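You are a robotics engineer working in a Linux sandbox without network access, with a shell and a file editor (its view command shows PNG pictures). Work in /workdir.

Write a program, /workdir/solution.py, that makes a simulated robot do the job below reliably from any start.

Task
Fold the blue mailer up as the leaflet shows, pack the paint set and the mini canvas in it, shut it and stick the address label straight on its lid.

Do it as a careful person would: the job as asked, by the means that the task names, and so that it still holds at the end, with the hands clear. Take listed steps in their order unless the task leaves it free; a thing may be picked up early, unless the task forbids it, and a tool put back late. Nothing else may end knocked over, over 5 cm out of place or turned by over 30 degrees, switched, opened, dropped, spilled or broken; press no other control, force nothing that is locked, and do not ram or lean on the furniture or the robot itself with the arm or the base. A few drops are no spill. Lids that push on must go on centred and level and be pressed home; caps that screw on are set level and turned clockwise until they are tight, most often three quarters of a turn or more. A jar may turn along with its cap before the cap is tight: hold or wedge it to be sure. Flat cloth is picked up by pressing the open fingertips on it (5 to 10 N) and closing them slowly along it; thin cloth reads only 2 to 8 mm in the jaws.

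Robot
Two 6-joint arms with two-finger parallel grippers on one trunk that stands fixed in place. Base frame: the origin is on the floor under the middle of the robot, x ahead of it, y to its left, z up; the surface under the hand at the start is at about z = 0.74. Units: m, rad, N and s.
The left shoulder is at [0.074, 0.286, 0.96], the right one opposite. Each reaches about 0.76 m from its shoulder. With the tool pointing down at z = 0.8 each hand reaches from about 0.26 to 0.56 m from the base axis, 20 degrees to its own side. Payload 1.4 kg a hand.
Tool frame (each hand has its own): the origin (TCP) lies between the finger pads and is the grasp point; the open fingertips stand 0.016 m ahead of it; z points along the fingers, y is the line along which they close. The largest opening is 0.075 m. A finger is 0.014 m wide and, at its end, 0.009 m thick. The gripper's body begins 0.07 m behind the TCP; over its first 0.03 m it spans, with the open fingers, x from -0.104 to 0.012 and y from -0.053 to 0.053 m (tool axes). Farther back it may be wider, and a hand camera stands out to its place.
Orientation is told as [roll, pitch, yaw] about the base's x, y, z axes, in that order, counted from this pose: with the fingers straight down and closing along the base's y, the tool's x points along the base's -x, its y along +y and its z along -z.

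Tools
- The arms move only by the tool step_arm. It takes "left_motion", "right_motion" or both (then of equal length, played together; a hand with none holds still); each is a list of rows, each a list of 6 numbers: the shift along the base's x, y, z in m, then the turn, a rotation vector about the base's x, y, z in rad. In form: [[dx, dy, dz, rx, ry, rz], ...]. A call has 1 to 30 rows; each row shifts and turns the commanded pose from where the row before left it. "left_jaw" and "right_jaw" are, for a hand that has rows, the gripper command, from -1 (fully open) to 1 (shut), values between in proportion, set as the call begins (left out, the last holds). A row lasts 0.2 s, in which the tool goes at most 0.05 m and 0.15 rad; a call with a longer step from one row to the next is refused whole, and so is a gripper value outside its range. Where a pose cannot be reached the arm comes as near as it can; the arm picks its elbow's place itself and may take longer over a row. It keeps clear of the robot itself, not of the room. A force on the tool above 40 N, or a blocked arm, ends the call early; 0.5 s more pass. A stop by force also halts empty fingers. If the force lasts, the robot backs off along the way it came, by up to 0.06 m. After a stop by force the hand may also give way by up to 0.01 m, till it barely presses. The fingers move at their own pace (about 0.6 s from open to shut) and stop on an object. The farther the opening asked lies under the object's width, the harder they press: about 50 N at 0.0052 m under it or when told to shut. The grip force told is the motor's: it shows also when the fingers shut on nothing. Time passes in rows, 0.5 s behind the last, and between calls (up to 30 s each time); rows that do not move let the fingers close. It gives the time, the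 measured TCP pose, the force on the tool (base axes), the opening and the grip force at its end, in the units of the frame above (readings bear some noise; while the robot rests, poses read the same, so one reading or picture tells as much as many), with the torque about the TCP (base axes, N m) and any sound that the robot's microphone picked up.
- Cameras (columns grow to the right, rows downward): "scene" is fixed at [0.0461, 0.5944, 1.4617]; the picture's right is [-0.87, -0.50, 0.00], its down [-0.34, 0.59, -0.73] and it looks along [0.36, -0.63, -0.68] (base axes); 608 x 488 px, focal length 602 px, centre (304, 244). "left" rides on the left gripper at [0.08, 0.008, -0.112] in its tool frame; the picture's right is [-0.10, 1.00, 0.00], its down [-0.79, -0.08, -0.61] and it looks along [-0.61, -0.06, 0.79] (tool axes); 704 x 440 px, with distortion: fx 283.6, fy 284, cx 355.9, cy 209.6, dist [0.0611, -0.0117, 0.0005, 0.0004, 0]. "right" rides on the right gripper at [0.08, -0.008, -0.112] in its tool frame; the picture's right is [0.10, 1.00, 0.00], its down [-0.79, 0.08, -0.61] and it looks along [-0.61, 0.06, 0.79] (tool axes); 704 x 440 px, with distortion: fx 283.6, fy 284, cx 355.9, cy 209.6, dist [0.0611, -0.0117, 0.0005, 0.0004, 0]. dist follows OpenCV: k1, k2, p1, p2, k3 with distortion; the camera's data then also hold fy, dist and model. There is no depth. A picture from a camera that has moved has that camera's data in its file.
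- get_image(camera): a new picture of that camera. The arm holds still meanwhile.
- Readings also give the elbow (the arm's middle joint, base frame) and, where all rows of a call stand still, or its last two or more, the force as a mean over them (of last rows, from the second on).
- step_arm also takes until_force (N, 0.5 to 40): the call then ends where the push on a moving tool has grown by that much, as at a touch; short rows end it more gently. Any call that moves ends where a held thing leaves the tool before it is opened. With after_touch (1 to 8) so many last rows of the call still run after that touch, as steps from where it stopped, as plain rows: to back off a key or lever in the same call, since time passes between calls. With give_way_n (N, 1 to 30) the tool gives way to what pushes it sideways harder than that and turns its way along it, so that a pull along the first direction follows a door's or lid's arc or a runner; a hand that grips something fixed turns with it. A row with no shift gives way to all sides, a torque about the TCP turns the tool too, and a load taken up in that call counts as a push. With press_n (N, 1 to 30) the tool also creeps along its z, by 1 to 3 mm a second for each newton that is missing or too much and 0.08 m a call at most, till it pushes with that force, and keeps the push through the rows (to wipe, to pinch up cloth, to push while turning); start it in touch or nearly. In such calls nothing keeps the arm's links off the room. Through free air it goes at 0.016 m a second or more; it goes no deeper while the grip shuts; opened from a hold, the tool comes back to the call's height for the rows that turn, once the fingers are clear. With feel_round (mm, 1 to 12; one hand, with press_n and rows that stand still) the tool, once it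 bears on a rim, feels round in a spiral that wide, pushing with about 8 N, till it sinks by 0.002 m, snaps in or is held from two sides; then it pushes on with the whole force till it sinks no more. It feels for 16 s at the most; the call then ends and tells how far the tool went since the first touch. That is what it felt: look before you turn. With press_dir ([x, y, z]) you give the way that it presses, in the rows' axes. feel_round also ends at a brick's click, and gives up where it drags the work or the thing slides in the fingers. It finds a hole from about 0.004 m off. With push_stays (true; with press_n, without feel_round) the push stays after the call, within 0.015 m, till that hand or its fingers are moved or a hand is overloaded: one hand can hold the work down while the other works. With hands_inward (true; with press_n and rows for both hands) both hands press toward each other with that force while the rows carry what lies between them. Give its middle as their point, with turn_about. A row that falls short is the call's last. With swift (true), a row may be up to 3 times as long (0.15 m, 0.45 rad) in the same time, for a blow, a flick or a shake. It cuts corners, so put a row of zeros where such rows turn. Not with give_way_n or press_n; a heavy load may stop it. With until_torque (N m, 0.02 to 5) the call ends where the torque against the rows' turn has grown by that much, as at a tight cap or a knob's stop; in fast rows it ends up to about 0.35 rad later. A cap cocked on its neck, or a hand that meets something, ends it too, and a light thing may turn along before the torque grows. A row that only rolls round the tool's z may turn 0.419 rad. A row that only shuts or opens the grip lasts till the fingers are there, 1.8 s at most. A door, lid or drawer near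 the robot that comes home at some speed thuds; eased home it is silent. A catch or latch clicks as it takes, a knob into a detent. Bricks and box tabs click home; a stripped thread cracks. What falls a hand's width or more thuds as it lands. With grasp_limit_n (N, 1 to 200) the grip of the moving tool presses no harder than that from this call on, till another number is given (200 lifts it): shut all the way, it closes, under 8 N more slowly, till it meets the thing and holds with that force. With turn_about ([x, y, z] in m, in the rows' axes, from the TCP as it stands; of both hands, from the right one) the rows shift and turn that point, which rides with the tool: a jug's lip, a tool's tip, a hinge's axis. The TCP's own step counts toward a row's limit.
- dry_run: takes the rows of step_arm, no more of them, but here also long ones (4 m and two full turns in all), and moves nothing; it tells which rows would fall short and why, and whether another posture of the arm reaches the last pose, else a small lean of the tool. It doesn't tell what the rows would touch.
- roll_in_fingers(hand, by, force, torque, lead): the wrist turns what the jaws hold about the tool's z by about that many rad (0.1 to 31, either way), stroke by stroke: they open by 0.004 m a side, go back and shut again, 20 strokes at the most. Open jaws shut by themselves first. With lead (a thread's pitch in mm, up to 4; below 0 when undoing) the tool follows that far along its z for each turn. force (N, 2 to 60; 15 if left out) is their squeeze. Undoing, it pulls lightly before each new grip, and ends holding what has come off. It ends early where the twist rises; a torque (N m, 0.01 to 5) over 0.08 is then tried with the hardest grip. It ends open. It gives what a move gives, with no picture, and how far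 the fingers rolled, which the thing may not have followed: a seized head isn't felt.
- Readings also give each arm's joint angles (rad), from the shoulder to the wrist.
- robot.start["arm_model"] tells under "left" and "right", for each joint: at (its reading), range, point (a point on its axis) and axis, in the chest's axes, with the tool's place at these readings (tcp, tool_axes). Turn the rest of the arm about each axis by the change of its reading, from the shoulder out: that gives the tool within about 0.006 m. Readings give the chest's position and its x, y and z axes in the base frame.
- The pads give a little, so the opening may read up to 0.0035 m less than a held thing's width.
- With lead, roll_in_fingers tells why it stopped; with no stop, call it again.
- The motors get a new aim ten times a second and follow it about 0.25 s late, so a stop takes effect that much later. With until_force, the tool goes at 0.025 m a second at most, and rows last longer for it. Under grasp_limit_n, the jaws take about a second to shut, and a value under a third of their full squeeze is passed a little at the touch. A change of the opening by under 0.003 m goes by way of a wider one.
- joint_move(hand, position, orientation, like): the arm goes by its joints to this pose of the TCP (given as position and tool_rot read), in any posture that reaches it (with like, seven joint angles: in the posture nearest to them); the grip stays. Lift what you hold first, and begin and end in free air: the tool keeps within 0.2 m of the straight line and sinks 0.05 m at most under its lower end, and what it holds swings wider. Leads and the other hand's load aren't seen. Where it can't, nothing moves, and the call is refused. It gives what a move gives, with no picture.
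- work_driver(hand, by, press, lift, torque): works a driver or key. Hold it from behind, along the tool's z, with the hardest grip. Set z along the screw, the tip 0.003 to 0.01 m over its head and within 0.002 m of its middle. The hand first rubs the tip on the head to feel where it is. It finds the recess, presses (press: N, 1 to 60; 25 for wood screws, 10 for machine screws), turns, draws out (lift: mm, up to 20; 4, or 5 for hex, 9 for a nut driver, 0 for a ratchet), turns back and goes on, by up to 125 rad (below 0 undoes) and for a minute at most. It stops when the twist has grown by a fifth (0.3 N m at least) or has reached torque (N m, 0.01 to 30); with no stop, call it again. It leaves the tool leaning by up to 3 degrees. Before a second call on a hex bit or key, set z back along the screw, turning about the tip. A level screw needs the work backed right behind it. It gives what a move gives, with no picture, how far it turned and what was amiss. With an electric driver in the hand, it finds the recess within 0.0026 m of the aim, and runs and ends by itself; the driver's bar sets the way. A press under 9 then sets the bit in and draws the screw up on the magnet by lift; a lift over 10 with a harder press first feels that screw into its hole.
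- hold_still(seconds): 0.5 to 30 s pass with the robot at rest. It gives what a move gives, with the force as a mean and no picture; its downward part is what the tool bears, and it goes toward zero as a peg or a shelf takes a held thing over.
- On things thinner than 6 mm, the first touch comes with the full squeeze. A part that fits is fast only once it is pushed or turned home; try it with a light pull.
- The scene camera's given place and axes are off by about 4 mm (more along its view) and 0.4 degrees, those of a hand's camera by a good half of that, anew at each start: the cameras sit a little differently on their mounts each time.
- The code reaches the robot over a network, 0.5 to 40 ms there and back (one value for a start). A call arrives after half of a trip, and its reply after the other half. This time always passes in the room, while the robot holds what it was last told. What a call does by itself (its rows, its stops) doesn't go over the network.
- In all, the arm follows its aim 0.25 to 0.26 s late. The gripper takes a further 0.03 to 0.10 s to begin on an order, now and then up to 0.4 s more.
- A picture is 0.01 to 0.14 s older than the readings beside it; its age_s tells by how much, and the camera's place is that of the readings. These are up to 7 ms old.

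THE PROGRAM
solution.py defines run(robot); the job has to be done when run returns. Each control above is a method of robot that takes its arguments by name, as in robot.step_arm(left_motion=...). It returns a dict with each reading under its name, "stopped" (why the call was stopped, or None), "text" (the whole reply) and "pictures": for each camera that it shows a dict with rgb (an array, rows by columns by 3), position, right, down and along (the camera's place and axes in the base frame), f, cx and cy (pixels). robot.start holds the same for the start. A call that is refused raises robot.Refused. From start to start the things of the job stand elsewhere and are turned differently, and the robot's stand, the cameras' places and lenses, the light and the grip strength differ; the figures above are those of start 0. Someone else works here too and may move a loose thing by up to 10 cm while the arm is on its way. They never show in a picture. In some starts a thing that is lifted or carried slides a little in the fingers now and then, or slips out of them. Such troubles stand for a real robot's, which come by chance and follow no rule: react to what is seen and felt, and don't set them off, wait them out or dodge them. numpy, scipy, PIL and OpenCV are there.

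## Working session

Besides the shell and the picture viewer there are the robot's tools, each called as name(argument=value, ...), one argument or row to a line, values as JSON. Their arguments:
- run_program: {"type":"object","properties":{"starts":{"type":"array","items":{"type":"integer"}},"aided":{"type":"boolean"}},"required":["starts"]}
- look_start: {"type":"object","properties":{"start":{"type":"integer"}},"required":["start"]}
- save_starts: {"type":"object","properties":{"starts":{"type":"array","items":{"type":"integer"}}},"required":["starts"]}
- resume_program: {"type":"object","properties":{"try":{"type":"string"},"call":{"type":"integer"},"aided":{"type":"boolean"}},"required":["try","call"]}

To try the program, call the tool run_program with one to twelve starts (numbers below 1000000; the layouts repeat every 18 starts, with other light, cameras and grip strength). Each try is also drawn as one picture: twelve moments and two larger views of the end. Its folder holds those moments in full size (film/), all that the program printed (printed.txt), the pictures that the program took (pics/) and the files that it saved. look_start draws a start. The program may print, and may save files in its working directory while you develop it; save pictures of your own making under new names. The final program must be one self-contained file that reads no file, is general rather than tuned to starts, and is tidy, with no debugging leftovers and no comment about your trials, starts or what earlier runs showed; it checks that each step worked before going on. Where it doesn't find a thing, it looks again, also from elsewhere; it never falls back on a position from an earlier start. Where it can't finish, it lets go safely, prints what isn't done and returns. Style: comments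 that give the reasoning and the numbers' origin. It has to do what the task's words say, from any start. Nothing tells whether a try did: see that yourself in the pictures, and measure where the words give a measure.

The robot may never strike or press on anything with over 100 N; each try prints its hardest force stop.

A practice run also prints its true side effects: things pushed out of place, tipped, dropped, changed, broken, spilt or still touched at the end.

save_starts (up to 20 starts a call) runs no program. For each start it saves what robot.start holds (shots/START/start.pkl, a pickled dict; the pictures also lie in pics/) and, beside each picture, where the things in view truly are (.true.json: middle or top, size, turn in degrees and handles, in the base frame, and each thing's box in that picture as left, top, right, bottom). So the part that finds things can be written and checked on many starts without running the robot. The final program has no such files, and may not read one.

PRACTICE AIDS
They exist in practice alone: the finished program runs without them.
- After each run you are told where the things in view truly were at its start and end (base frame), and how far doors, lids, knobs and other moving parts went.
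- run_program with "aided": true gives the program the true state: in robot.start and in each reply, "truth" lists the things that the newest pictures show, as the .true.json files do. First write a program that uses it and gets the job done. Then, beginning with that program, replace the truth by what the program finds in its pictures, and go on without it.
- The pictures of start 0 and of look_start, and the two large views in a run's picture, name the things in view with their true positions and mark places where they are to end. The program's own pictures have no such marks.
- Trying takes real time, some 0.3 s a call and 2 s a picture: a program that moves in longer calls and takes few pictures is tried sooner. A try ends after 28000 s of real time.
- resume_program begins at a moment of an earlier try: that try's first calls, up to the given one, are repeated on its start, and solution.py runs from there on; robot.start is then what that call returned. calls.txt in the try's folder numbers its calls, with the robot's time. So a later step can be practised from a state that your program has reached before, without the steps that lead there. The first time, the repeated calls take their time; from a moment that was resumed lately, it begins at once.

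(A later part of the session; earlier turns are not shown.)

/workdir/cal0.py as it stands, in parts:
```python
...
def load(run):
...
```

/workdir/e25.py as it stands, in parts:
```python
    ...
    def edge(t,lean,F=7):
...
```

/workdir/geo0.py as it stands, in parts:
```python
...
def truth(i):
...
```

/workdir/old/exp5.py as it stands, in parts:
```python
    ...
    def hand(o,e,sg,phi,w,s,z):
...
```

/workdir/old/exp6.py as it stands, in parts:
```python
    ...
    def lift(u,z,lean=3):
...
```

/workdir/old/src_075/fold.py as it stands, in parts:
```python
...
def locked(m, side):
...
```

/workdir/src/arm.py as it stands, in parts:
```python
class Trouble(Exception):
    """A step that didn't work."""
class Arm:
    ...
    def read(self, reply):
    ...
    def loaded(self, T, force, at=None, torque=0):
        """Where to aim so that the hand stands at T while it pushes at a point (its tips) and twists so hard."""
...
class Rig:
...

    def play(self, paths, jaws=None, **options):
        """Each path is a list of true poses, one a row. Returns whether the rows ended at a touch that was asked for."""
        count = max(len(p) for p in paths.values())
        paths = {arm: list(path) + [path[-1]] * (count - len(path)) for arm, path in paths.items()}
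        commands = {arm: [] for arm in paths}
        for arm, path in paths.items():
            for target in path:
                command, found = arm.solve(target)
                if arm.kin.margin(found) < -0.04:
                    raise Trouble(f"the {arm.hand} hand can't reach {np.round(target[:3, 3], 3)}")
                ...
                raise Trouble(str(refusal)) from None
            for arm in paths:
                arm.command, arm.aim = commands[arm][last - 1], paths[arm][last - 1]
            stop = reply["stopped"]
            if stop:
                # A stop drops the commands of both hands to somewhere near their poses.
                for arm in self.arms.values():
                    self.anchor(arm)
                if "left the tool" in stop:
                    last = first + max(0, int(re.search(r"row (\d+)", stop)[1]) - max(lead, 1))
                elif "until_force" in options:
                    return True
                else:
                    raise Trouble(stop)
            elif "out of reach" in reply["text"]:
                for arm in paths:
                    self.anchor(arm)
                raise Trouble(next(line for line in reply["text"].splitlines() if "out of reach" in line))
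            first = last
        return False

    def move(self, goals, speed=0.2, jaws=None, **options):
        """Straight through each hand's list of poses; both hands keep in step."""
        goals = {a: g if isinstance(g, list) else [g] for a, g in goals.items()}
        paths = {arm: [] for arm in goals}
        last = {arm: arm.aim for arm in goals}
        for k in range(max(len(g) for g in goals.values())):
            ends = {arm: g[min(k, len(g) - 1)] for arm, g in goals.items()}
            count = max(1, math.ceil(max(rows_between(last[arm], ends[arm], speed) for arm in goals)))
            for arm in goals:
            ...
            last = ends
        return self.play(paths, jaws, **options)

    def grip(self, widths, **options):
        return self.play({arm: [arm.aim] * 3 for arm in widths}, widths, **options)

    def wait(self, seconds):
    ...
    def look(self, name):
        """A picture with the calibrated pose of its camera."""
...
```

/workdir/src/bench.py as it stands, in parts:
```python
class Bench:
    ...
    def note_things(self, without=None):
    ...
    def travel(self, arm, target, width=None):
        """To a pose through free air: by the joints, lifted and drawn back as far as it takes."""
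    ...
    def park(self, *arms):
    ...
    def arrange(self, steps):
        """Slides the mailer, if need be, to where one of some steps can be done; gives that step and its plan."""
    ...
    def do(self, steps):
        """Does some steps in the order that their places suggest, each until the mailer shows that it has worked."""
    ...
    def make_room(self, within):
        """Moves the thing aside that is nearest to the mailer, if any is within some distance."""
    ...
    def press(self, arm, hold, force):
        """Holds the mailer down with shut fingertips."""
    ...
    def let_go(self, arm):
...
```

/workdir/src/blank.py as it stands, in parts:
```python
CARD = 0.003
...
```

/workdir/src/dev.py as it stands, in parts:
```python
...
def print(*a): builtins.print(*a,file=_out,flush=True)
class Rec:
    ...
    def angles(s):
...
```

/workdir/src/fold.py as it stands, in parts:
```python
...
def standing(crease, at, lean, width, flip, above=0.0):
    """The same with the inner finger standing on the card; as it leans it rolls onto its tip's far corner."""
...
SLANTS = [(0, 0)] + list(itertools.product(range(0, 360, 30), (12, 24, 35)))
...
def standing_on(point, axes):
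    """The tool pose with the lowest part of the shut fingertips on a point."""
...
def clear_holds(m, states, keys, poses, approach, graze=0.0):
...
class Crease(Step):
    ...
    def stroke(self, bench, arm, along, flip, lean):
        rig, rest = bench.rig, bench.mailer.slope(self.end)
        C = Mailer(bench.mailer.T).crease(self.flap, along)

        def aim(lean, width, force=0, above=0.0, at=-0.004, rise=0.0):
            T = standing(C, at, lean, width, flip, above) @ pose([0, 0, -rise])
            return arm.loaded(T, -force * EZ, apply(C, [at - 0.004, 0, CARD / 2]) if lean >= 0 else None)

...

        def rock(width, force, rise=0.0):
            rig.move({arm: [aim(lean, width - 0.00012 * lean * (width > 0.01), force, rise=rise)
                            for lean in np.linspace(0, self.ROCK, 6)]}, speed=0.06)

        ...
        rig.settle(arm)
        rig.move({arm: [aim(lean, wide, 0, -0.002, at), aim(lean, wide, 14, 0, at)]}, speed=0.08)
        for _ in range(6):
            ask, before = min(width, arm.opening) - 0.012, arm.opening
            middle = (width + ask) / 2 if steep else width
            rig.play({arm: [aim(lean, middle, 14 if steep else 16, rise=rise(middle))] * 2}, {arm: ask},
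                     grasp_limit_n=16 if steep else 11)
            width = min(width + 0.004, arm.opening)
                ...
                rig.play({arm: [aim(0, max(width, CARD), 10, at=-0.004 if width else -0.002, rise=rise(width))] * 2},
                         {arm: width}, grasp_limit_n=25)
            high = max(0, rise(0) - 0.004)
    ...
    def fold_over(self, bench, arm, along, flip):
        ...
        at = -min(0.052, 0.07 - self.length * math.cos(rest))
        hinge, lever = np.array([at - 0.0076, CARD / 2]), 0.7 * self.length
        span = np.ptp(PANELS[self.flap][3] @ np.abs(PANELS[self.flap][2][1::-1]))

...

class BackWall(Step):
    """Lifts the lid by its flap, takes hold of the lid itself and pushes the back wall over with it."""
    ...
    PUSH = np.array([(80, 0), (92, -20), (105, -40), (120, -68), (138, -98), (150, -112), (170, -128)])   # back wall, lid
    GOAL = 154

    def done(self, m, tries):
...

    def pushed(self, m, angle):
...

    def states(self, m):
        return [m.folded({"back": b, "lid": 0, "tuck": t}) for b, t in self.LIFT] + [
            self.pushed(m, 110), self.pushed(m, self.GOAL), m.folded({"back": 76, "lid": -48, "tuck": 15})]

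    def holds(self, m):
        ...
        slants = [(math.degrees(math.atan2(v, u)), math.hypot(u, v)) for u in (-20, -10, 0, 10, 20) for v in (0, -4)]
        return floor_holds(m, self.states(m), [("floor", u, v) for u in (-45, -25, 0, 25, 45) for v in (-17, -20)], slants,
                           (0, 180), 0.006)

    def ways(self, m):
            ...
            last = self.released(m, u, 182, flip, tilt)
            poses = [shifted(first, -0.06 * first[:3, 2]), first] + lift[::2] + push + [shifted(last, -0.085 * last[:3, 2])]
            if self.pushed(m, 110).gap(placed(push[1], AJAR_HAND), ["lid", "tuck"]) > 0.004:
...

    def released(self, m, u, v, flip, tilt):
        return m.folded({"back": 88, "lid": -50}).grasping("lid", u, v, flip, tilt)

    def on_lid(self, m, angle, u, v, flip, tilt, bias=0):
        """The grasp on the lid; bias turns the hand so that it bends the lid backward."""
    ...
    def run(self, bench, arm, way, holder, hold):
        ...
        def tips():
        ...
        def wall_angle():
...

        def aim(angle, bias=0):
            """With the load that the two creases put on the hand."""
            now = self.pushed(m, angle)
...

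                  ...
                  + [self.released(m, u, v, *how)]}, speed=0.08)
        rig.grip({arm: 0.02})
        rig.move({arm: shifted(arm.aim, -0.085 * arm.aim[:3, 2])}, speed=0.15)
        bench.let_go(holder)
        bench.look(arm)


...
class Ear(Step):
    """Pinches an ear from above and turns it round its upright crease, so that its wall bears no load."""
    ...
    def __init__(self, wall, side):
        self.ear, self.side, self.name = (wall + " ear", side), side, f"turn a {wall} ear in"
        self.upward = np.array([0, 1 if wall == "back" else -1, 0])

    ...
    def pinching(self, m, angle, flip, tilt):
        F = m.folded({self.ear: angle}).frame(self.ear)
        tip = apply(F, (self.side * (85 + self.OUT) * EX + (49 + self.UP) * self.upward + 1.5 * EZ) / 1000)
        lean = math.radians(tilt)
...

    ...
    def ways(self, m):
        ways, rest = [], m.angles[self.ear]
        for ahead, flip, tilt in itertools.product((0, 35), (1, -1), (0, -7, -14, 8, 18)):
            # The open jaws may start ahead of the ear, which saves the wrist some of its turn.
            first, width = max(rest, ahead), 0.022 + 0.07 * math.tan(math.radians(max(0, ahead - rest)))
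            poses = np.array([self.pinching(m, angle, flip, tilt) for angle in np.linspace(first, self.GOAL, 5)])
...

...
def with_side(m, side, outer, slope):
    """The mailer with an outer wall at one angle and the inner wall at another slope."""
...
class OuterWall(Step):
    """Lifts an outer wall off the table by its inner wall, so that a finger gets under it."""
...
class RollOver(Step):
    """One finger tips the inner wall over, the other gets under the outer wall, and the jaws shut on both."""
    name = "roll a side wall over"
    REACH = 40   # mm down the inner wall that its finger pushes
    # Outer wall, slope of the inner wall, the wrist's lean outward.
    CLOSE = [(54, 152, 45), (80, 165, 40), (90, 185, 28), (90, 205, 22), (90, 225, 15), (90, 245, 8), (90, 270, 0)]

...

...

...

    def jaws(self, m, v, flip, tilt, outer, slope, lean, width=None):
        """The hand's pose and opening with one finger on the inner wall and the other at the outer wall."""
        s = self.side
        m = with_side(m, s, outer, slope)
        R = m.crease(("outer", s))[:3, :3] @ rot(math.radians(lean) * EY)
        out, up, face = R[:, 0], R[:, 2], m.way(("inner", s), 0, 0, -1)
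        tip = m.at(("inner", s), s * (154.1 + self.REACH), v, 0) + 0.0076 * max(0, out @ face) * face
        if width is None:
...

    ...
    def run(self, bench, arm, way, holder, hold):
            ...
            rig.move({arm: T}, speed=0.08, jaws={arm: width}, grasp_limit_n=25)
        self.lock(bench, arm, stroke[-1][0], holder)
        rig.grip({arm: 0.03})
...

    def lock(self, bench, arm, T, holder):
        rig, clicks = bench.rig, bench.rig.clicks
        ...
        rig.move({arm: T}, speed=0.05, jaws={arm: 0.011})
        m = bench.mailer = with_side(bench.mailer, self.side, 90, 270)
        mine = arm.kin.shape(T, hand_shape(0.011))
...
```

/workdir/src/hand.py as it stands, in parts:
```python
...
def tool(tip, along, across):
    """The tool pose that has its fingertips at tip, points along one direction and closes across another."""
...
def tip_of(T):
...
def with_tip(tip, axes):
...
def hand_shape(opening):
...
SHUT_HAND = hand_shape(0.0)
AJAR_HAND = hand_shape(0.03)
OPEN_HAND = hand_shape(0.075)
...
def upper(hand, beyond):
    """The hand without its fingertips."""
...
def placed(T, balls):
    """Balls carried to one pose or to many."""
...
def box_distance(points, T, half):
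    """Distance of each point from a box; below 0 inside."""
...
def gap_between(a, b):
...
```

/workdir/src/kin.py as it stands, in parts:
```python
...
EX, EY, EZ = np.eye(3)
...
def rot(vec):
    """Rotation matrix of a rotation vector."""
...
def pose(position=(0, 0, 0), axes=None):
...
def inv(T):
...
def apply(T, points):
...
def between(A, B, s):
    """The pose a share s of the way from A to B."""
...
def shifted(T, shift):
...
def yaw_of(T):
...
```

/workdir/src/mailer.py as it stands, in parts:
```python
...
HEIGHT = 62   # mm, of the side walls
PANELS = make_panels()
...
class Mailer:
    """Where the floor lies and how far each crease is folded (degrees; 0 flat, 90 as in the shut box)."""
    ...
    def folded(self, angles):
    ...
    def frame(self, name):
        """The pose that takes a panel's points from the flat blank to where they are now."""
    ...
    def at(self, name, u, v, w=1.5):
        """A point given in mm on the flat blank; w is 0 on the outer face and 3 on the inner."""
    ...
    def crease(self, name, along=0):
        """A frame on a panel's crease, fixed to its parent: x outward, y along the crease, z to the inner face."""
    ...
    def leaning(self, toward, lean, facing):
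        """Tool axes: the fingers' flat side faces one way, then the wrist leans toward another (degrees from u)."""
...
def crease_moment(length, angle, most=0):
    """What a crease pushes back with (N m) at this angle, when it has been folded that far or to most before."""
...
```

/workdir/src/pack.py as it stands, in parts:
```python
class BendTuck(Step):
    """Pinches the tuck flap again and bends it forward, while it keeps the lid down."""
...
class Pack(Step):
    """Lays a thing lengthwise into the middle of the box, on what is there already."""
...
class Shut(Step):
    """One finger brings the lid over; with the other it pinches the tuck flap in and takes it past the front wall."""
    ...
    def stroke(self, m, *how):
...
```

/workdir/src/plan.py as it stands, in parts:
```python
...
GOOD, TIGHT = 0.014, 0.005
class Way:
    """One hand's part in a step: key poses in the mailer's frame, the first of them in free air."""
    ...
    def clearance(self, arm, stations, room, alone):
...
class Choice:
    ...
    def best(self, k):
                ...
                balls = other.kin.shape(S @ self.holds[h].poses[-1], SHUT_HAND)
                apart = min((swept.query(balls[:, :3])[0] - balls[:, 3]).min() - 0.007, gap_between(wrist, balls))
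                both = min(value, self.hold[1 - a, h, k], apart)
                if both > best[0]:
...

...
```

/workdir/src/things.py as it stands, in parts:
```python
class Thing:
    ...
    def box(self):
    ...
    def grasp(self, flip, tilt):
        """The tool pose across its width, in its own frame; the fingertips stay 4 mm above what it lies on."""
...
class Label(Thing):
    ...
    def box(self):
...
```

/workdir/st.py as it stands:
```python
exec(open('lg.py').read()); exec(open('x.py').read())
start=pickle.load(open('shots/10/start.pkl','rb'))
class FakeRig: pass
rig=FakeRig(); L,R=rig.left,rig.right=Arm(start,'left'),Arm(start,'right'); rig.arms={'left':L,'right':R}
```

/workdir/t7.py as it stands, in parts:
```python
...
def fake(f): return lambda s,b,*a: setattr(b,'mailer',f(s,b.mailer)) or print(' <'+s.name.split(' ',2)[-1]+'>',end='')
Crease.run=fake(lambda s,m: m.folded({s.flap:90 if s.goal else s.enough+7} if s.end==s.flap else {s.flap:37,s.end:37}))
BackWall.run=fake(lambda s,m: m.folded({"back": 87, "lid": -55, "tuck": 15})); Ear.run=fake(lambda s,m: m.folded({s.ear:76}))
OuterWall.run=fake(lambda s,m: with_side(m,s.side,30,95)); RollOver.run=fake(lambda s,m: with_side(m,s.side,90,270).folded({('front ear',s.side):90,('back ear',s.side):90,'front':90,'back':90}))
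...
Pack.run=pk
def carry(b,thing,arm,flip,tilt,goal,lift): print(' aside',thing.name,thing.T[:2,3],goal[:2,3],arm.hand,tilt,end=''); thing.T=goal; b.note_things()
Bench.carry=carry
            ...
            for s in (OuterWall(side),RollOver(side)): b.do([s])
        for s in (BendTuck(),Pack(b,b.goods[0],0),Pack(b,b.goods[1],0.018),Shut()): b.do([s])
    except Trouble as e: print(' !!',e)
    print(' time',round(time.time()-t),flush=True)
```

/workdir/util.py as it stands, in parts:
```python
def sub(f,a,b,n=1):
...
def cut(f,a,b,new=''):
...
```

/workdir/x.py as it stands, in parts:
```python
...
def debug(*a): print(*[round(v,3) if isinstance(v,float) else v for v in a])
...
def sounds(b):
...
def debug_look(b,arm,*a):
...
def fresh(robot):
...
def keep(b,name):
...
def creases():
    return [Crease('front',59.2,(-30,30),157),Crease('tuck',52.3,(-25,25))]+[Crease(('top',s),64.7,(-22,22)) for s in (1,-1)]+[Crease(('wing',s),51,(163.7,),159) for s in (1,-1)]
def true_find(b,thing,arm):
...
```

View /workdir/pics/z.png

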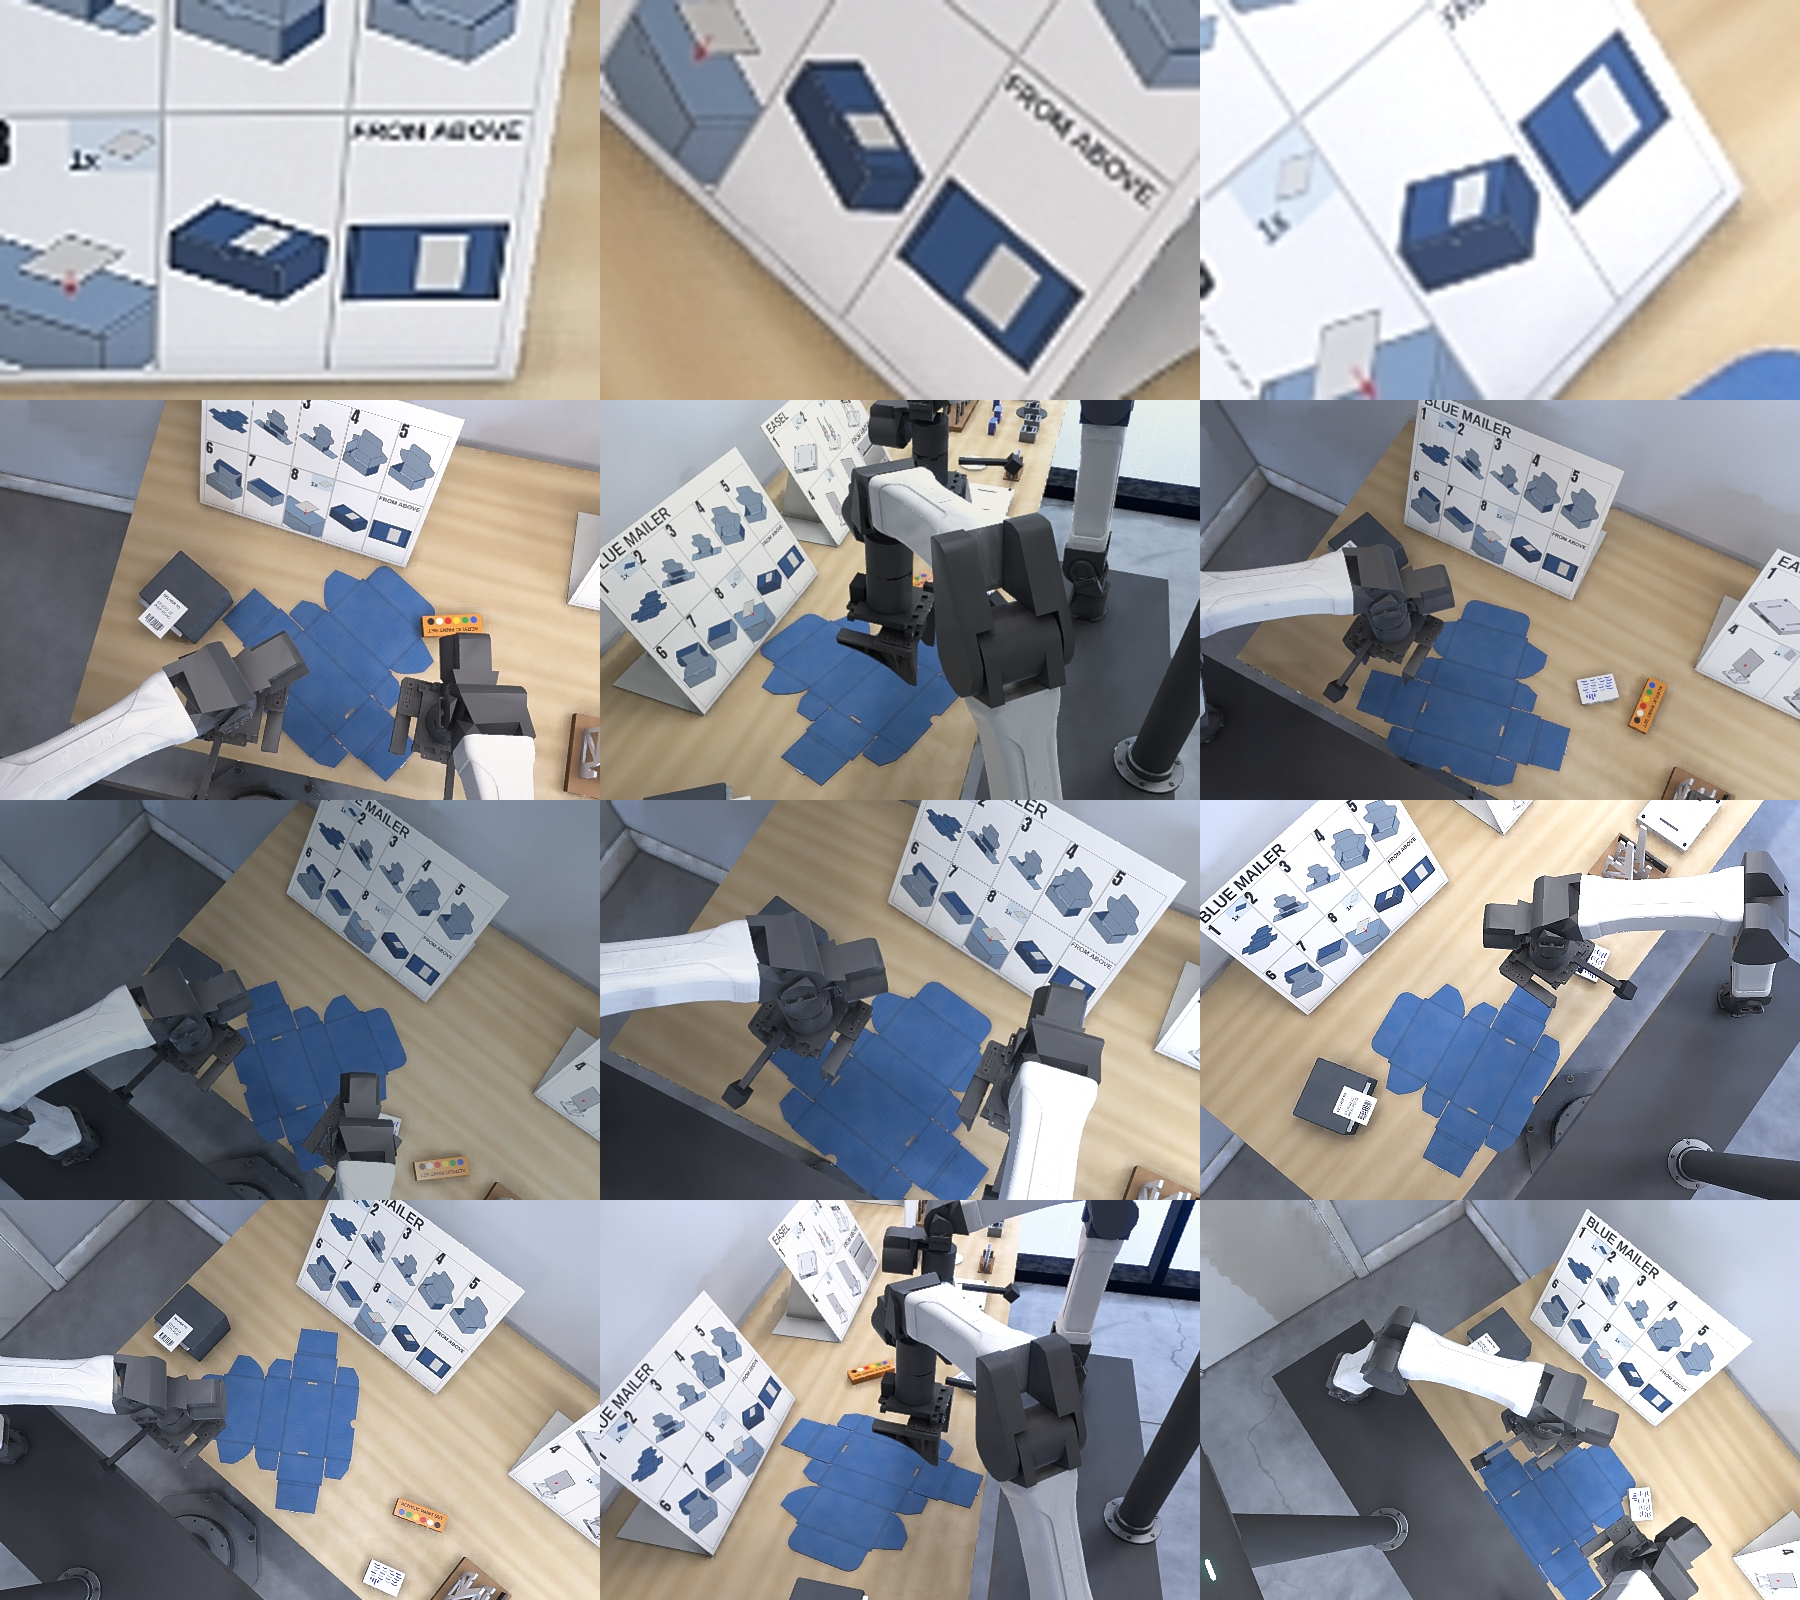

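```bash
cd /workdir; cp -r src old/src_076; cat > /tmp/ed.py <<'E'
exec(open('util.py').read())
f='src/arm.py'
sub(f,'''    def play(self, paths, jaws=None, **options):
        """Each path is a list of true poses, one a row. Returns whether the rows ended at a touch that was asked for."""''',
'''    def play(self, paths, jaws=None, again=0, **options):
        """Each path is a list of true poses, one a row.

        The jolt of jaws that close under load can pass for an overload; the rows are taken up again so many times.
        """''')
sub(f,'''                if "left the tool" in stop:
                    last = first + max(0, int(re.search(r"row (\\d+)", stop)[1]) - max(lead, 1))
                elif "until_force" in options:
                    return True
                else:
                    raise Trouble(stop)''','''                if "left the tool" not in stop:
                    debug('  stop', again, stop[:75])
                    again -= 1
                    if again < 0 or max(np.linalg.norm(arm.force) for arm in paths) > 15:
                        raise Trouble(stop)
                last = first + max(0, int(re.search(r"row (\\d+)", stop)[1]) - max(lead, 1))''')
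sub(f,'''            first = last
        return False
''','''            first = last
''')
sub(f,'''        return self.play(paths, jaws, **options)

    def grip''','''        self.play(paths, jaws, **options)

    def grip''')
sub(f,"        return self.play({arm: [arm.aim] * 3","        self.play({arm: [arm.aim] * 3")

f='src/fold.py'
sub(f,'''        C = Mailer(bench.mailer.T).crease(self.flap, along)

        def aim(lean, width, force=0, above=0.0, at=-0.004, rise=0.0):
            T = standing(C, at, lean, width, flip, above) @ pose([0, 0, -rise])
            return arm.loaded(T, -force * EZ,''','''        C, excess = Mailer(bench.mailer.T).crease(self.flap, along), 0

        def aim(lean, width, force=0, above=0.0, at=-0.004, rise=0.0):
            T = standing(C, at, lean, width, flip, above) @ pose([0, 0, -rise])
            return arm.loaded(T, -(force and force - excess) * EZ,''')
sub(f,'''                            for lean in np.linspace(0, self.ROCK, 6)]}, speed=0.06)''','''                            for lean in np.linspace(0, self.ROCK, 6)]}, speed=0.06, again=1)''')
sub(f,'''aim(lean, wide, 14, 0, at)]}, speed=0.08)
''','''aim(lean, wide, 14, 0, at)]}, speed=0.08)
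        # An error in height shows as one in force; about 4 N of the reading are the joints' friction.
        excess = np.clip(arm.force[2] - 18, -4, 6)
''')
sub(f,'''                     grasp_limit_n=16 if steep else 11)''','''                     again=2, grasp_limit_n=16 if steep else 11)''')
sub(f,'''{arm: width}, grasp_limit_n=25)''','''{arm: width}, again=2, grasp_limit_n=25)''')
cut(f,'''        hinge, lever = np.array([at - 0.0076''','''class BackWall''','''        lever, excess = 0.7 * self.length, 0
        span = np.ptp(PANELS[self.flap][3] @ np.abs(PANELS[self.flap][2][1::-1]))

        def push(angle, least=0):
            """The outer fingertip on the flap; the inner one keeps pressing with 11 N besides."""
            turn = math.radians(angle)
            normal = np.array([-math.sin(turn), math.cos(turn)])
            tip = lever * np.array([math.cos(turn), math.sin(turn)]) - CARD / 2 * normal
            # At the last the inner finger makes way for the flap's edge.
            inner = at - 0.0007 * max(0, angle - 136)
            hinge = np.array([inner - 0.0076, CARD / 2])
            chord = tip - hinge
            width = np.linalg.norm(chord) - 0.0076
            T = standing(C, inner, math.degrees(math.atan2(chord[1], chord[0])), width, flip)
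            down = max(0, -normal[1]) * crease_moment(span, angle) / lever
            force = max(17, min(11 + down, 21), least)
            x, z = hinge + chord * min(1, (down + max(0, least - 21)) / force)
            rig.move({arm: arm.loaded(T, (excess - force) * EZ, apply(C, [x, 0, z]))}, speed=0.08,
                     jaws=None if least else {arm: width}, again=2, grasp_limit_n=40)
            return arm.force[2] - 3 - force

        rig.move({arm: [standing(C, at, 0, 0.075, flip, 0.008), standing(C, at, 0, 0.075, flip, -0.002),
                        arm.loaded(standing(C, at, 0, 0.075, flip), -14 * EZ)]}, speed=0.08, jaws={arm: 0.075})
        excess = np.clip(arm.force[2] - 18, -4, 6)
        for angle in np.arange(self.goal, 80, -10)[::-1]:
            excess = np.clip(excess + 0.6 * push(angle), -8, 12)
        if self.flap == "front":
            push(self.goal, 27)   # its ears now rub on the side walls
        rig.wait(10)
        debug_look(bench, arm, 'held', excess)
        for angle in (self.goal - 20, 120, 100):
            push(angle)
        rig.move({arm: standing(C, at, 5, 0.075, flip, 0.005)}, speed=0.1, jaws={arm: 0.075})


''')
sub(f,"    GOAL = 154\n","    FREE, GOAL = 134, 166   # from the first on, pressing straight down will do, and the other hand makes way\n")
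sub(f,"self.pushed(m, 110), self.pushed(m, self.GOAL), m.folded({\"back\": 76","self.pushed(m, 110), self.pushed(m, self.FREE + 6), m.folded({\"back\": 76")
sub(f,"for v in (-17, -20)], slants,\n                           (0, 180), 0.006)","for v in (-13, -18)], slants,\n                           (0, 180), 0.003)")
sub(f,"[shifted(first, -0.06 * first[:3, 2]), first] + lift[::2] + push","[shifted(first, -0.06 * first[:3, 2]), first] + lift + push")
cut(f,'''        def aim(angle, bias=0):
            """With the load that the two''','''        rig.grip({arm: 0.02})
        rig.move({arm: shifted(arm.aim, -0.085''','''        def sunk(angle):
            """The wall's angle by the fingertips' height alone; the lid gives by 3 degrees between the pads."""
            slope = math.radians(self.pushed(m, angle).slope("lid") - 3)
            return 180 - math.degrees(math.asin(np.clip((tips()[1] - depth * math.sin(slope)) / wall, 0, 1)))

        def aim(angle, bias=0, straight_down=False):
            """With the load that the two creases put on the hand."""
            now = self.pushed(m, angle)
            twist = crease_moment(0.157, -now.angles["lid"])
            normal = now.way("back", 0, 0, 1)
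            push = (crease_moment(0.17, angle) + twist) / wall * (EZ / normal[2] if straight_down else normal)
            return arm.loaded(self.on_lid(m, angle, u, v, *how, bias), 0.65 * push, now.at("lid", u, 108.2),
                              0.7 * twist * now.way("lid", -1, 0, 0))

        # Wall and lid are in line and could give either way: pull them taut and bend the lid back first.
        taut = -0.004 * self.on_lid(m, 80, u, v, *how)[:3, 2]
        rig.move({arm: [shifted(self.on_lid(m, 80, u, v, *how, bias), taut) for bias in (0, 22)]}, speed=0.08)
        angle = 122
        rig.move({arm: [aim(92, 18), aim(105, 10), aim(angle, 3)]}, speed=0.06)
        for _ in range(4):
            if wall_angle() < self.FREE - 2:
                angle = min(angle + 0.9 * (self.FREE - wall_angle()), 150)
                rig.move({arm: [aim(angle)] * 2}, speed=0.06)
        rig.move({arm: aim(self.FREE + 2, straight_down=True)}, speed=0.06)
        debug_look(bench, arm, "free", angle, wall_angle(), sunk(self.FREE + 2))
        bench.let_go(holder)
        angle = self.GOAL - 6
        rig.move({arm: [aim(a, straight_down=True) for a in np.linspace(self.FREE + 8, angle, 3)]}, speed=0.06)
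        for _ in range(4):
            if sunk(angle) < self.GOAL - 2 and arm.force[2] < 28:
                angle = min(angle + self.GOAL - sunk(angle), angle + 8, 180)
                rig.move({arm: [aim(angle, straight_down=True)] * 2}, speed=0.06)
        rig.wait(10)
        debug_look(bench, arm, "back", angle, wall_angle(), sunk(angle))
        rig.move({arm: [self.on_lid(m, angle, u, v, *how) for angle in (150, 130, 110)]
                  + [self.released(m, u, v, *how)]}, speed=0.08)
''')
sub(f,'''-0.085 * arm.aim[:3, 2])}, speed=0.15)
        bench.let_go(holder)
''','''-0.085 * arm.aim[:3, 2])}, speed=0.15)
''')
sub(f,'m.folded({"back": 88, "lid": -50})','m.folded({"back": 93, "lid": -56})')
sub(f,'''        self.ear, self.side, self.name = (wall''','''        self.wall, self.ear, self.side, self.name = wall, (wall''')
sub(f,'''        F = m.folded({self.ear: angle}).frame(self.ear)
''','''        # An ear that is turned in would strike the floor if its wall leaned inward.
        F = m.folded({self.ear: angle, self.wall: min(m.angles[self.wall], max(89, 120 - angle))}).frame(self.ear)
''')
sub(f,"itertools.product((0, 35), (1, -1), (0, -7, -14, 8, 18))","itertools.product((0, 20, 40), (1, -1), (0, -7, -14, 8, 18))")
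sub(f,"first, width = max(rest, ahead), 0.022 + 0.07 * math.tan(math.radians(max(0, ahead - rest)))","first, width = rest + ahead, 0.022 + 0.07 * math.tan(math.radians(ahead))")
sub(f,"    REACH = 40   # mm down the inner wall that its finger pushes\n","")
sub(f,"(90, 225, 15), (90, 245, 8), (90, 270, 0)]","(90, 225, 15), (90, 245, 4), (90, 270, -10)]")
sub(f,'''    def jaws(self, m, v, flip, tilt, outer, slope, lean, width=None):
        """The hand's pose and opening with one finger on the inner wall and the other at the outer wall."""
        s = self.side
''','''    def jaws(self, m, v, flip, tilt, outer, slope, lean, width=None, reach=None):
        """The hand's pose and opening with one finger so far down the inner wall and the other at the outer wall."""
        s, reach = self.side, reach or np.interp(slope, (245, 270), (40, 52))
''')
sub(f,"s * (154.1 + self.REACH)","s * (154.1 + reach)")
sub(f,"self.lock(bench, arm, stroke[-1][0], holder)","self.lock(bench, arm, way.how, holder)")
cut(f,"    def lock(self, bench, arm, T, holder):","        m = bench.mailer = with_side(",'''    def lock(self, bench, arm, how, holder):
        rig, clicks, m = bench.rig, bench.rig.clicks, bench.mailer
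        out = self.side * m.T[:3, 0]
        debug_look(bench, arm, '245')

        def push(reach, force, lean=-10):
            T, width = self.jaws(m, *how, 90, 270, lean, reach=reach)
            rig.move({arm: arm.loaded(T, force * out, m.at("floor", self.side * 80, how[0], 60 - reach))}, speed=0.04,
                     jaws={arm: width}, grasp_limit_n=40)
            debug_look(bench, arm, 'push', reach, force, width * 1000)
            return rig.clicks > clicks

        if push(42, 3) or push(42, 11) or push(52, 11) or push(44, 15) or push(53, 6):
            return
        T = self.jaws(m, *how, 90, 270, 0, reach=46)[0]
        rig.move({arm: T}, speed=0.04, jaws={arm: 0.016})
        rig.play({arm: [arm.aim] * 6}, {arm: 0}, grasp_limit_n=40)
        debug_look(bench, arm, 'clamp')
        if rig.clicks > clicks or push(44, 9) or push(53, 7):
            return
        T = self.jaws(m, *how, 90, 270, 0, reach=30)[0]
        rig.move({arm: T}, speed=0.04, jaws={arm: 0.016})
        rig.play({arm: [shifted(T, -d * EZ) for d in np.linspace(0.004, 0.028, 7)]}, {arm: 0}, grasp_limit_n=16)
        debug_look(bench, arm, 'slide')
        if rig.clicks > clicks:
            return
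        T = self.jaws(m, *how, 90, 270, 0, reach=42)[0]
        rig.move({arm: T}, speed=0.05, jaws={arm: 0.009})
''')
f='src/plan.py'
sub(f,'''                apart = min((swept.query(balls[:, :3])[0] - balls[:, 3]).min() - 0.007, gap_between(wrist, balls))
''','''                # The robot itself keeps its hands 0.012 m apart.
                apart = min((swept.query(balls[:, :3])[0] - balls[:, 3]).min() - 0.007, gap_between(wrist, balls)) - 0.005
''')
sub('x.py',"(-30,30),157)","(-30,30),162)")
open('src/pack.py','a').write('''

class StickLabel(Step):
    """Peels the label off its feeder by its free end and lays it on the lid, where the other hand pins it."""
    name = "stick the label on"
    SPOT = np.array([0.018, 0.0015, HEIGHT / 1000])   # as the leaflet draws it
    PINCH, EDGE = -0.024, -0.014   # along the label: the fingertips, and the feeder's edge, where it bends
    # While it is laid, the fingertips' height and how far they fall back, so that the far end stays where it lands.
    LAY = [(0.075, -0.018), (0.05, -0.018), (0.034, -0.016), (0.02, -0.008), (0.009, -0.002), (0.003, 0)]

    def __init__(self, bench, turn):
        self.bench, self.label, self.place = bench, bench.label, pose(self.SPOT, rot(math.radians(turn) * EZ))

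    def done(self, m, tries):
        return self.label.packed

    def pinching(self, aside, bend, flip):
        """In the label's frame: the hand comes from one side by some degrees and bends the end up by some more."""
        R = rot(-math.radians(bend) * EX)
        return tool(self.EDGE * EY + R @ ((self.PINCH - self.EDGE) * EY), R @ rot(math.radians(aside) * EZ) @ EY, flip * R @ EZ)

    def picks(self):
        """For each arm and angle of the hand on the label: the clearance and the grasp."""
        bench, found = self.bench, {}
        bench.note_things(without=self.label)
        for arm, aside, flip, bend in itertools.product(bench.arms, (0, 20, -20, 40, -40), (1, -1), (30, 40, 50, 60)):
            G = shifted(self.label.T, self.label.height * EZ) @ self.pinching(aside, bend, flip)
            way = Way([G @ pose([0, 0, -0.03]), G, shifted(G, 0.08 * EZ)], AJAR_HAND, None)
            gap = min(way.clearance(arm, np.eye(4)[None], bench.room, True)[0], 2 * GOOD) - 5e-5 * bend
            feeder = box_distance(placed(G, upper(AJAR_HAND, 0.02))[:, :3], *self.label.box()).min()
            if feeder > 0.008 and gap > found.get((arm, aside, flip), (0.002,))[0]:
                found[arm, aside, flip] = (gap, G)
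        bench.note_things()
        return found

    def holds(self, m):
        spot = apply(self.place, 0.012 * EY)
        keys = [(None, slant, facing) for slant, facing in itertools.product(SLANTS, range(0, 360, 45))]
        return clear_holds(m, [m], keys, [standing_on(spot, m.leaning(*slant, facing)) for _, slant, facing in keys], 0.05)

    def ways(self, m):
        ways = []
        for ((arm, aside, flip), (gap, _)), bend in itertools.product(self.picks().items(), (35, 50)):
            G = self.pinching(aside, bend, flip)
            poses = [self.place @ shifted(G, (up + 0.005 * (bend < 40)) * EZ - back * EY) for up, back in self.LAY]
            away = shifted(poses[-1], -0.035 * self.place[:3, 1] + 0.004 * EZ)
            if m.gap(placed(poses[-1], upper(SHUT_HAND, 0.025))) > 0.002:
                ways.append(Way(poses + [away, shifted(away, 0.05 * EZ)], SHUT_HAND, (aside, flip, bend),
                                max(0, GOOD - gap) / 2 + 5e-5 * abs(aside), only=arm))
        return ways

    def run(self, bench, arm, way, holder, hold):
        rig, label, poses = bench.rig, self.label, list(bench.mailer.T @ way.poses)
        bench.park(holder)
        G = self.picks()[(arm, *way.how[:2])][1]
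        bench.note_things(without=label)
        bench.travel(arm, shifted(G @ pose([0, 0, -0.03]), 0.03 * EZ), 0.036)
        bench.note_things()
        rig.move({arm: [G @ pose([0, 0, -0.03]), G]}, speed=0.05)
        rig.play({arm: [arm.aim] * 6}, {arm: 0}, grasp_limit_n=20)
        out = -label.T[:3, 1]
        rig.move({arm: [shifted(G, way * out + up * EZ) for way, up in ((0.005, 0.015), (-0.005, 0.04), (-0.01, 0.08))]},
                 speed=0.04)
        arm.load = np.array([[0, 0, 0.035, 0.01], [0, 0, 0.06, 0.015]])
        bench.travel(arm, poses[0])
        arm.load = arm.load[:0]
        label_note(bench, arm, 'above')
        rig.move({arm: poses[1:-2]}, speed=0.04)
        label_note(bench, arm, 'laid')
        bench.press(holder, hold, 9)
        label_note(bench, arm, 'pinned')
        rig.move({arm: shifted(arm.aim, 0.003 * EZ)}, jaws={arm: 0.008})
        rig.move({arm: poses[-2]}, speed=0.02)
        label_note(bench, arm, 'back')
        rig.move({arm: poses[-1]}, speed=0.1)
        bench.let_go(holder)
        label_note(bench, arm, 'free')
        label.packed = True
        bench.look(holder)


class SmoothLabel(Step):
    """Dabs the label down all over."""
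    name = "press the label down"

    def done(self, m, tries):
        return tries > 0

    def ways(self, m):
        return [Way([with_tip(StickLabel.SPOT + [0, v, up], m.leaning(0, 0, facing))
                     for v, up in ((0, 0.05), (-0.03, 0), (0.03, 0))], OPEN_HAND, facing) for facing in (90, 270)]

    def run(self, bench, arm, way, *_):
        rig, (above, first, last) = bench.rig, bench.mailer.T @ way.poses
        bench.travel(arm, above, 0.034)
        for width, shares in ((0.034, np.linspace(0.05, 0.95, 5)), (0.01, np.linspace(0.95, 0.05, 5))):
            dabs = [between(first, last, share) for share in shares]
            rig.move({arm: [P for T in dabs for P in (shifted(T, 0.008 * EZ), shifted(T, -0.002 * EZ),
                                                      *[arm.loaded(T, -6 * EZ)] * 3, shifted(T, 0.008 * EZ))]},
                     speed=0.05, jaws={arm: width})
        rig.move({arm: above}, speed=0.15)
        label_note(bench, arm, 'smooth')
        bench.look(arm)
''')
E
python /tmp/ed.py
cat > e49.py <<'E'
def label_note(b,arm,*a):
    r=b.rig.robot
    for c in ('left','right'): b.rig.look(c)
    t=r.truth.get('address label'); M=b.mailer.T; p=apply(inv(M)@b.G,t['centre'])*1000
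    debug('  ',*a,tip_of(inv(M)@arm.now())*1000,arm.force.round(),round(arm.opening*1000,1),p.round(),round((t['yaw']-np.degrees(yaw_of(inv(b.G)@M)))%180,1),t['tilt'],t['foot_top_z'],r.n-t['n'],r.angles(),sounds(b))
def whole(b):
    while b.make_room(0.03): pass
    b.do(creases()); keep(b,'b')
    b.do([BackWall()]); keep(b,'c')
    b.do([Ear(w,s) for w in ('front','back') for s in (1,-1)]); keep(b,'d')
    for side in (1,-1):
        b.do([OuterWall(side)]); keep(b,'e%d'%side)
        step,plan=b.arrange([RollOver(side)]); print(plan[0].hand,plan[1].how,{k:round(b.mailer.angles[k]) for k in ('front','back')}); step.run(b,*plan); keep(b,'f%d'%side)
        if not b.mailer.locked(side): return
    b.do([BendTuck()]); keep(b,'g')
    b.do([Pack(b,b.goods[0],0)]); b.do([Pack(b,b.goods[1],0.018)]); keep(b,'h')
    step,plan=b.arrange([Shut()]); print(plan[0].hand,plan[1].how,plan[3].how,{k:round(b.mailer.angles[k]) for k in (('wing',1),('wing',-1),'tuck','lid')}); step.run(b,*plan); keep(b,'i')
    if b.mailer.slope('lid')<170: return
    b.do([StickLabel(b,0),StickLabel(b,180)]); b.do([SmoothLabel()]); b.park(); keep(b,'j')
def main(robot):
    b=fresh(robot); keep(b,'a')
    whole(b)
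E
python - <<'E'
exec(open('/workdir/util.py').read())
sub('/workdir/t7.py','def carry(','''def lb(s,b,arm,way,holder,hold): s.label.packed=True; print(' <label',arm.hand,way.how,hold.how,round(math.degrees(yaw_of(s.place))),'>',end='')
StickLabel.run=lb; SmoothLabel.run=fake(lambda s,m:m)
def carry(''')
sub('/workdir/t7.py','Shut()): b.do([s])\n','Shut()): b.do([s])\n        b.do([StickLabel(b,0),StickLabel(b,180)]); b.do([SmoothLabel()])\n')
sub('/workdir/t7.py','{"back": 87, "lid": -55, "tuck": 15}','{"back": 90, "lid": -62, "tuck": 15,("back ear",1):-33,("back ear",-1):-33,("front ear",1):-22,("front ear",-1):-22}')
E
(python t7.py 073_start2 073_start5 074_start15 > /tmp/a.txt 2>&1 &) ; python t7.py 073_start11 074_start8 074_start4 2>&1; sleep 20; cat /tmp/a.txt
```

```text
 073_start11 aside canvas [ 0.45 -0.28] [ 0.44 -0.48] right -12 aside paint set [ 0.33 -0.38] [ 0.34 -0.44] right 0 <tuck flap> slide r tuck 25 <front flap> <wing flap> <wing flap> slide r front 22 <top flap> <top flap> slide r ('wing', 1) 8 <back wall> slide r ('inner', -1) 16 <back ear in> <front ear in> <front ear in> <back ear in> slide r ('inner', -1) 3 <side wall> !! there is no room to roll a side wall over
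 time 15

 074_start8 <top flap> <top flap> slide l ('inner', 1) 20 <front flap> <wing flap> <wing flap> <tuck flap> slide r ('wing', 1) 11 <back wall> <front ear in> slide l front 16 <front ear in> <back ear in> <back ear in> slide r ('inner', -1) 3 <side wall> aside paint set [ 0.42 -0.22] [ 0.56 -0.42] right 0 aside canvas [ 0.32 -0.24] [0.32 0.38] left -36 !! there is no room to roll a side wall over
 time 25

 074_start4 <top flap> <tuck flap> slide r ('inner', 1) 9 <front flap> <top flap> <wing flap> slide r ('wing', -1) 11 <wing flap> slide r ('wing', 1) 9 <back wall> <front ear in> slide l ('inner', 1) 12 <back ear in> slide r ('inner', -1) 6 <back ear in> <front ear in> slide r ('inner', -1) 4 <side wall> aside canvas [ 0.46 -0.3 ] [ 0.34 -0.34] right 0 aside paint set [ 0.48 -0.4 ] [ 0.54 -0.46] right -24 !! there is no room to roll a side wall over
 time 26

 073_start2 <top flap> <top flap> slide r ('inner', -1) 21 <front flap> <tuck flap> <wing flap> <wing flap> slide r ('wing', -1) 3 <back wall> slide r ('inner', -1) 10 <front ear in> <back ear in> <front ear in> <back ear in> <side wall> aside paint set [ 0.39 -0.41] [ 0.42 -0.48] right 0 aside canvas [ 0.25 -0.45] [ 0.5  -0.56] right -12 !! there is no room to roll a side wall over
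 time 16

 073_start5 aside canvas [ 0.44 -0.15] [ 0.56 -0.36] right -12 <top flap> <top flap> slide l ('inner', 1) 14 <tuck flap> <wing flap> <front flap> <wing flap> <back wall> slide l ('inner', 1) 9 <back ear in> <back ear in> <front ear in> <front ear in> slide r ('inner', -1) 2 <side wall> aside paint set [ 0.45 -0.28] [ 0.36 -0.32] right 12 !! there is no room to roll a side wall over
 time 24

 074_start15 <front flap> slide r front 11 <tuck flap> <top flap> <wing flap> slide r ('inner', 1) 11 <top flap> slide l ('inner', -1) 16 <wing flap> slide r ('wing', -1) 8 <back wall> <front ear in> slide l front 16 <front ear in> <back ear in> <back ear in> slide r ('inner', -1) 3 <side wall> aside paint set [ 0.23 -0.21] [ 0.48 -0.42] right 12 aside canvas [ 0.36 -0.31] [ 0.38 -0.38] right 0 !! there is no room to roll a side wall over
 time 21
```

```bash
cd /workdir; cat > t9.py <<'E'
exec(open('st.py').read())
m=Mailer(np.eye(4),{'front':89,'back':88,'lid':-60,'tuck':15,('wing',1):90,('wing',-1):90}|{(e,s):80 for e in('front ear','back ear') for s in (1,-1)})
m=with_side(with_side(m,-1,0,75),1,30,95); st=RollOver(1)
own=[(part,1) for part in ("outer","top","inner","front ear","back ear")]
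for how in itertools.product((-24,-18,0,18,24),(1,-1),(0,-15,15)):
    s=st.stroke(m,*how); print(how,np.array([m.gap(placed(T,hand_shape(w)),own) for T,w in s]).round(3)*1000)
print([round(w*1000) for T,w in s], tip_of(s[-1][0]))
E
python t9.py
```

```text
(-24, 1, 0) [75. 26. 24. 21. 12.  5. -2. -3. -3.]
(-24, 1, -15) [ 76.  28.  26.  23.  17.  11.   3. -11. -12.]
(-24, 1, 15) [74. 23. 21. 17.  9.  1.  1.  0. -2.]
(-24, -1, 0) [75. 26. 24. 11.  2. -4. -2. -5. -5.]
(-24, -1, -15) [ 76.  27.  18.  -7.  -6.  -5.  -8. -14. -21.]
(-24, -1, 15) [74. 25. 23. 21. 17. 14. 10.  8.  2.]
(-18, 1, 0) [77. 29. 28. 24. 15.  9.  2. -3. -3.]
(-18, 1, -15) [ 78.  32.  31.  28.  21.  14.   4. -10. -12.]
(-18, 1, 15) [76. 26. 23. 19. 10.  1. -2. -2. -2.]
(-18, -1, 0) [77. 30. 29.  8. -1. -5. -2. -6. -5.]
(-18, -1, -15) [ 78.  32.  18.  -7.  -6.  -5.  -8. -17. -24.]
(-18, -1, 15) [76. 30. 28. 26. 17. 12.  9. 10.  3.]
(0, 1, 0) [85. 41. 38. 34. 23. 20. 13.  2. -7.]
(0, 1, -15) [ 84.  45.  40.  35.  29.  19.  10.  -0. -11.]
(0, 1, 15) [81. 35. 30. 26. 15. 10. -1. -1. -1.]
(0, -1, 0) [84. 42. 28.  0. -5. -5. -3. -6. -8.]
(0, -1, -15) [ 81.  35.  16.  -3.  -6.  -5.  -8. -23. -24.]
(0, -1, 15) [83. 45. 38. 23.  6. -1.  0. -5. -5.]
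(18, 1, 0) [77. 32. 24. 25. 25. 24. 18. 11. -3.]
(18, 1, -15) [ 76.  31.  23.  18.  17.  13.   9.   2. -13.]
(18, 1, 15) [78. 33. 25. 29. 20. 17.  8.  1. -1.]
(18, -1, 0) [ 77.  30.  18.  -3.  -5.  -5.  -3.  -6. -17.]
(18, -1, -15) [ 76.  27.  11.  -2.  -6.  -7.  -8. -23. -24.]
(18, -1, 15) [78. 33. 24. 11. -2. -1. -3. -6. -7.]
(24, 1, 0) [75. 27. 18. 20. 19. 18. 18. 15.  3.]
(24, 1, -15) [ 74.  26.  18.  13.  12.   8.   4.  -1. -17.]
(24, 1, 15) [76. 28. 19. 23. 20. 18. 10.  4.  0.]
(24, -1, 0) [ 75.  26.  14.  -3.  -5.  -5.  -3.  -8. -19.]
(24, -1, -15) [ 75.  23.   9.  -2.  -7.  -8.  -7. -20. -24.]
(24, -1, 15) [76. 29. 19.  5. -2. -2. -3. -6. -8.]
[51, 51, 47, 52, 52, 47, 38, 26, 19] [0.09 0.02 0.01]
```

```bash
cd /workdir; sed -i 's/(245, 270), (40, 52))/(245, 270), (40, 49))/' src/fold.py; sed -i 's/(-24,-18,0,18,24),(1,-1),(0,-15,15)/(-30,-24,-18,18,24,30),(1,-1),(0,-7,7,-15,15)/; s/; print(how,np.array(\(.*\)).round(3)\*1000)/; g=np.array(\1).round(3)*1000; g.min()>0 and print(how,g)/' t9.py; python t9.py
```

```text
(-30, -1, 7) [73. 21. 19. 17. 12. 10.  9.  5.  2.]
(-24, -1, 15) [74. 25. 23. 21. 17. 14. 10.  8.  4.]
(-18, -1, 15) [76. 30. 28. 26. 17. 12.  9. 10.  5.]
(18, 1, -7) [77. 31. 24. 23. 22. 22. 20. 12.  3.]
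(18, 1, 7) [78. 32. 25. 27. 25. 22. 16. 10.  1.]
(24, 1, 0) [75. 27. 18. 20. 19. 18. 18. 15.  3.]
(24, 1, -7) [75. 26. 18. 17. 19. 17. 14. 11.  5.]
(24, 1, 15) [76. 28. 19. 23. 20. 18. 10.  4.  1.]
(30, 1, 0) [74. 23. 13. 14. 13. 12. 12. 11.  5.]
(30, 1, -7) [73. 22. 12. 11. 13. 11.  9.  7.  3.]
(30, 1, 7) [74. 23. 13. 17. 14. 13. 12. 10.  2.]
[51, 51, 47, 52, 52, 47, 38, 26, 18] [0.09 0.03 0.01]
```

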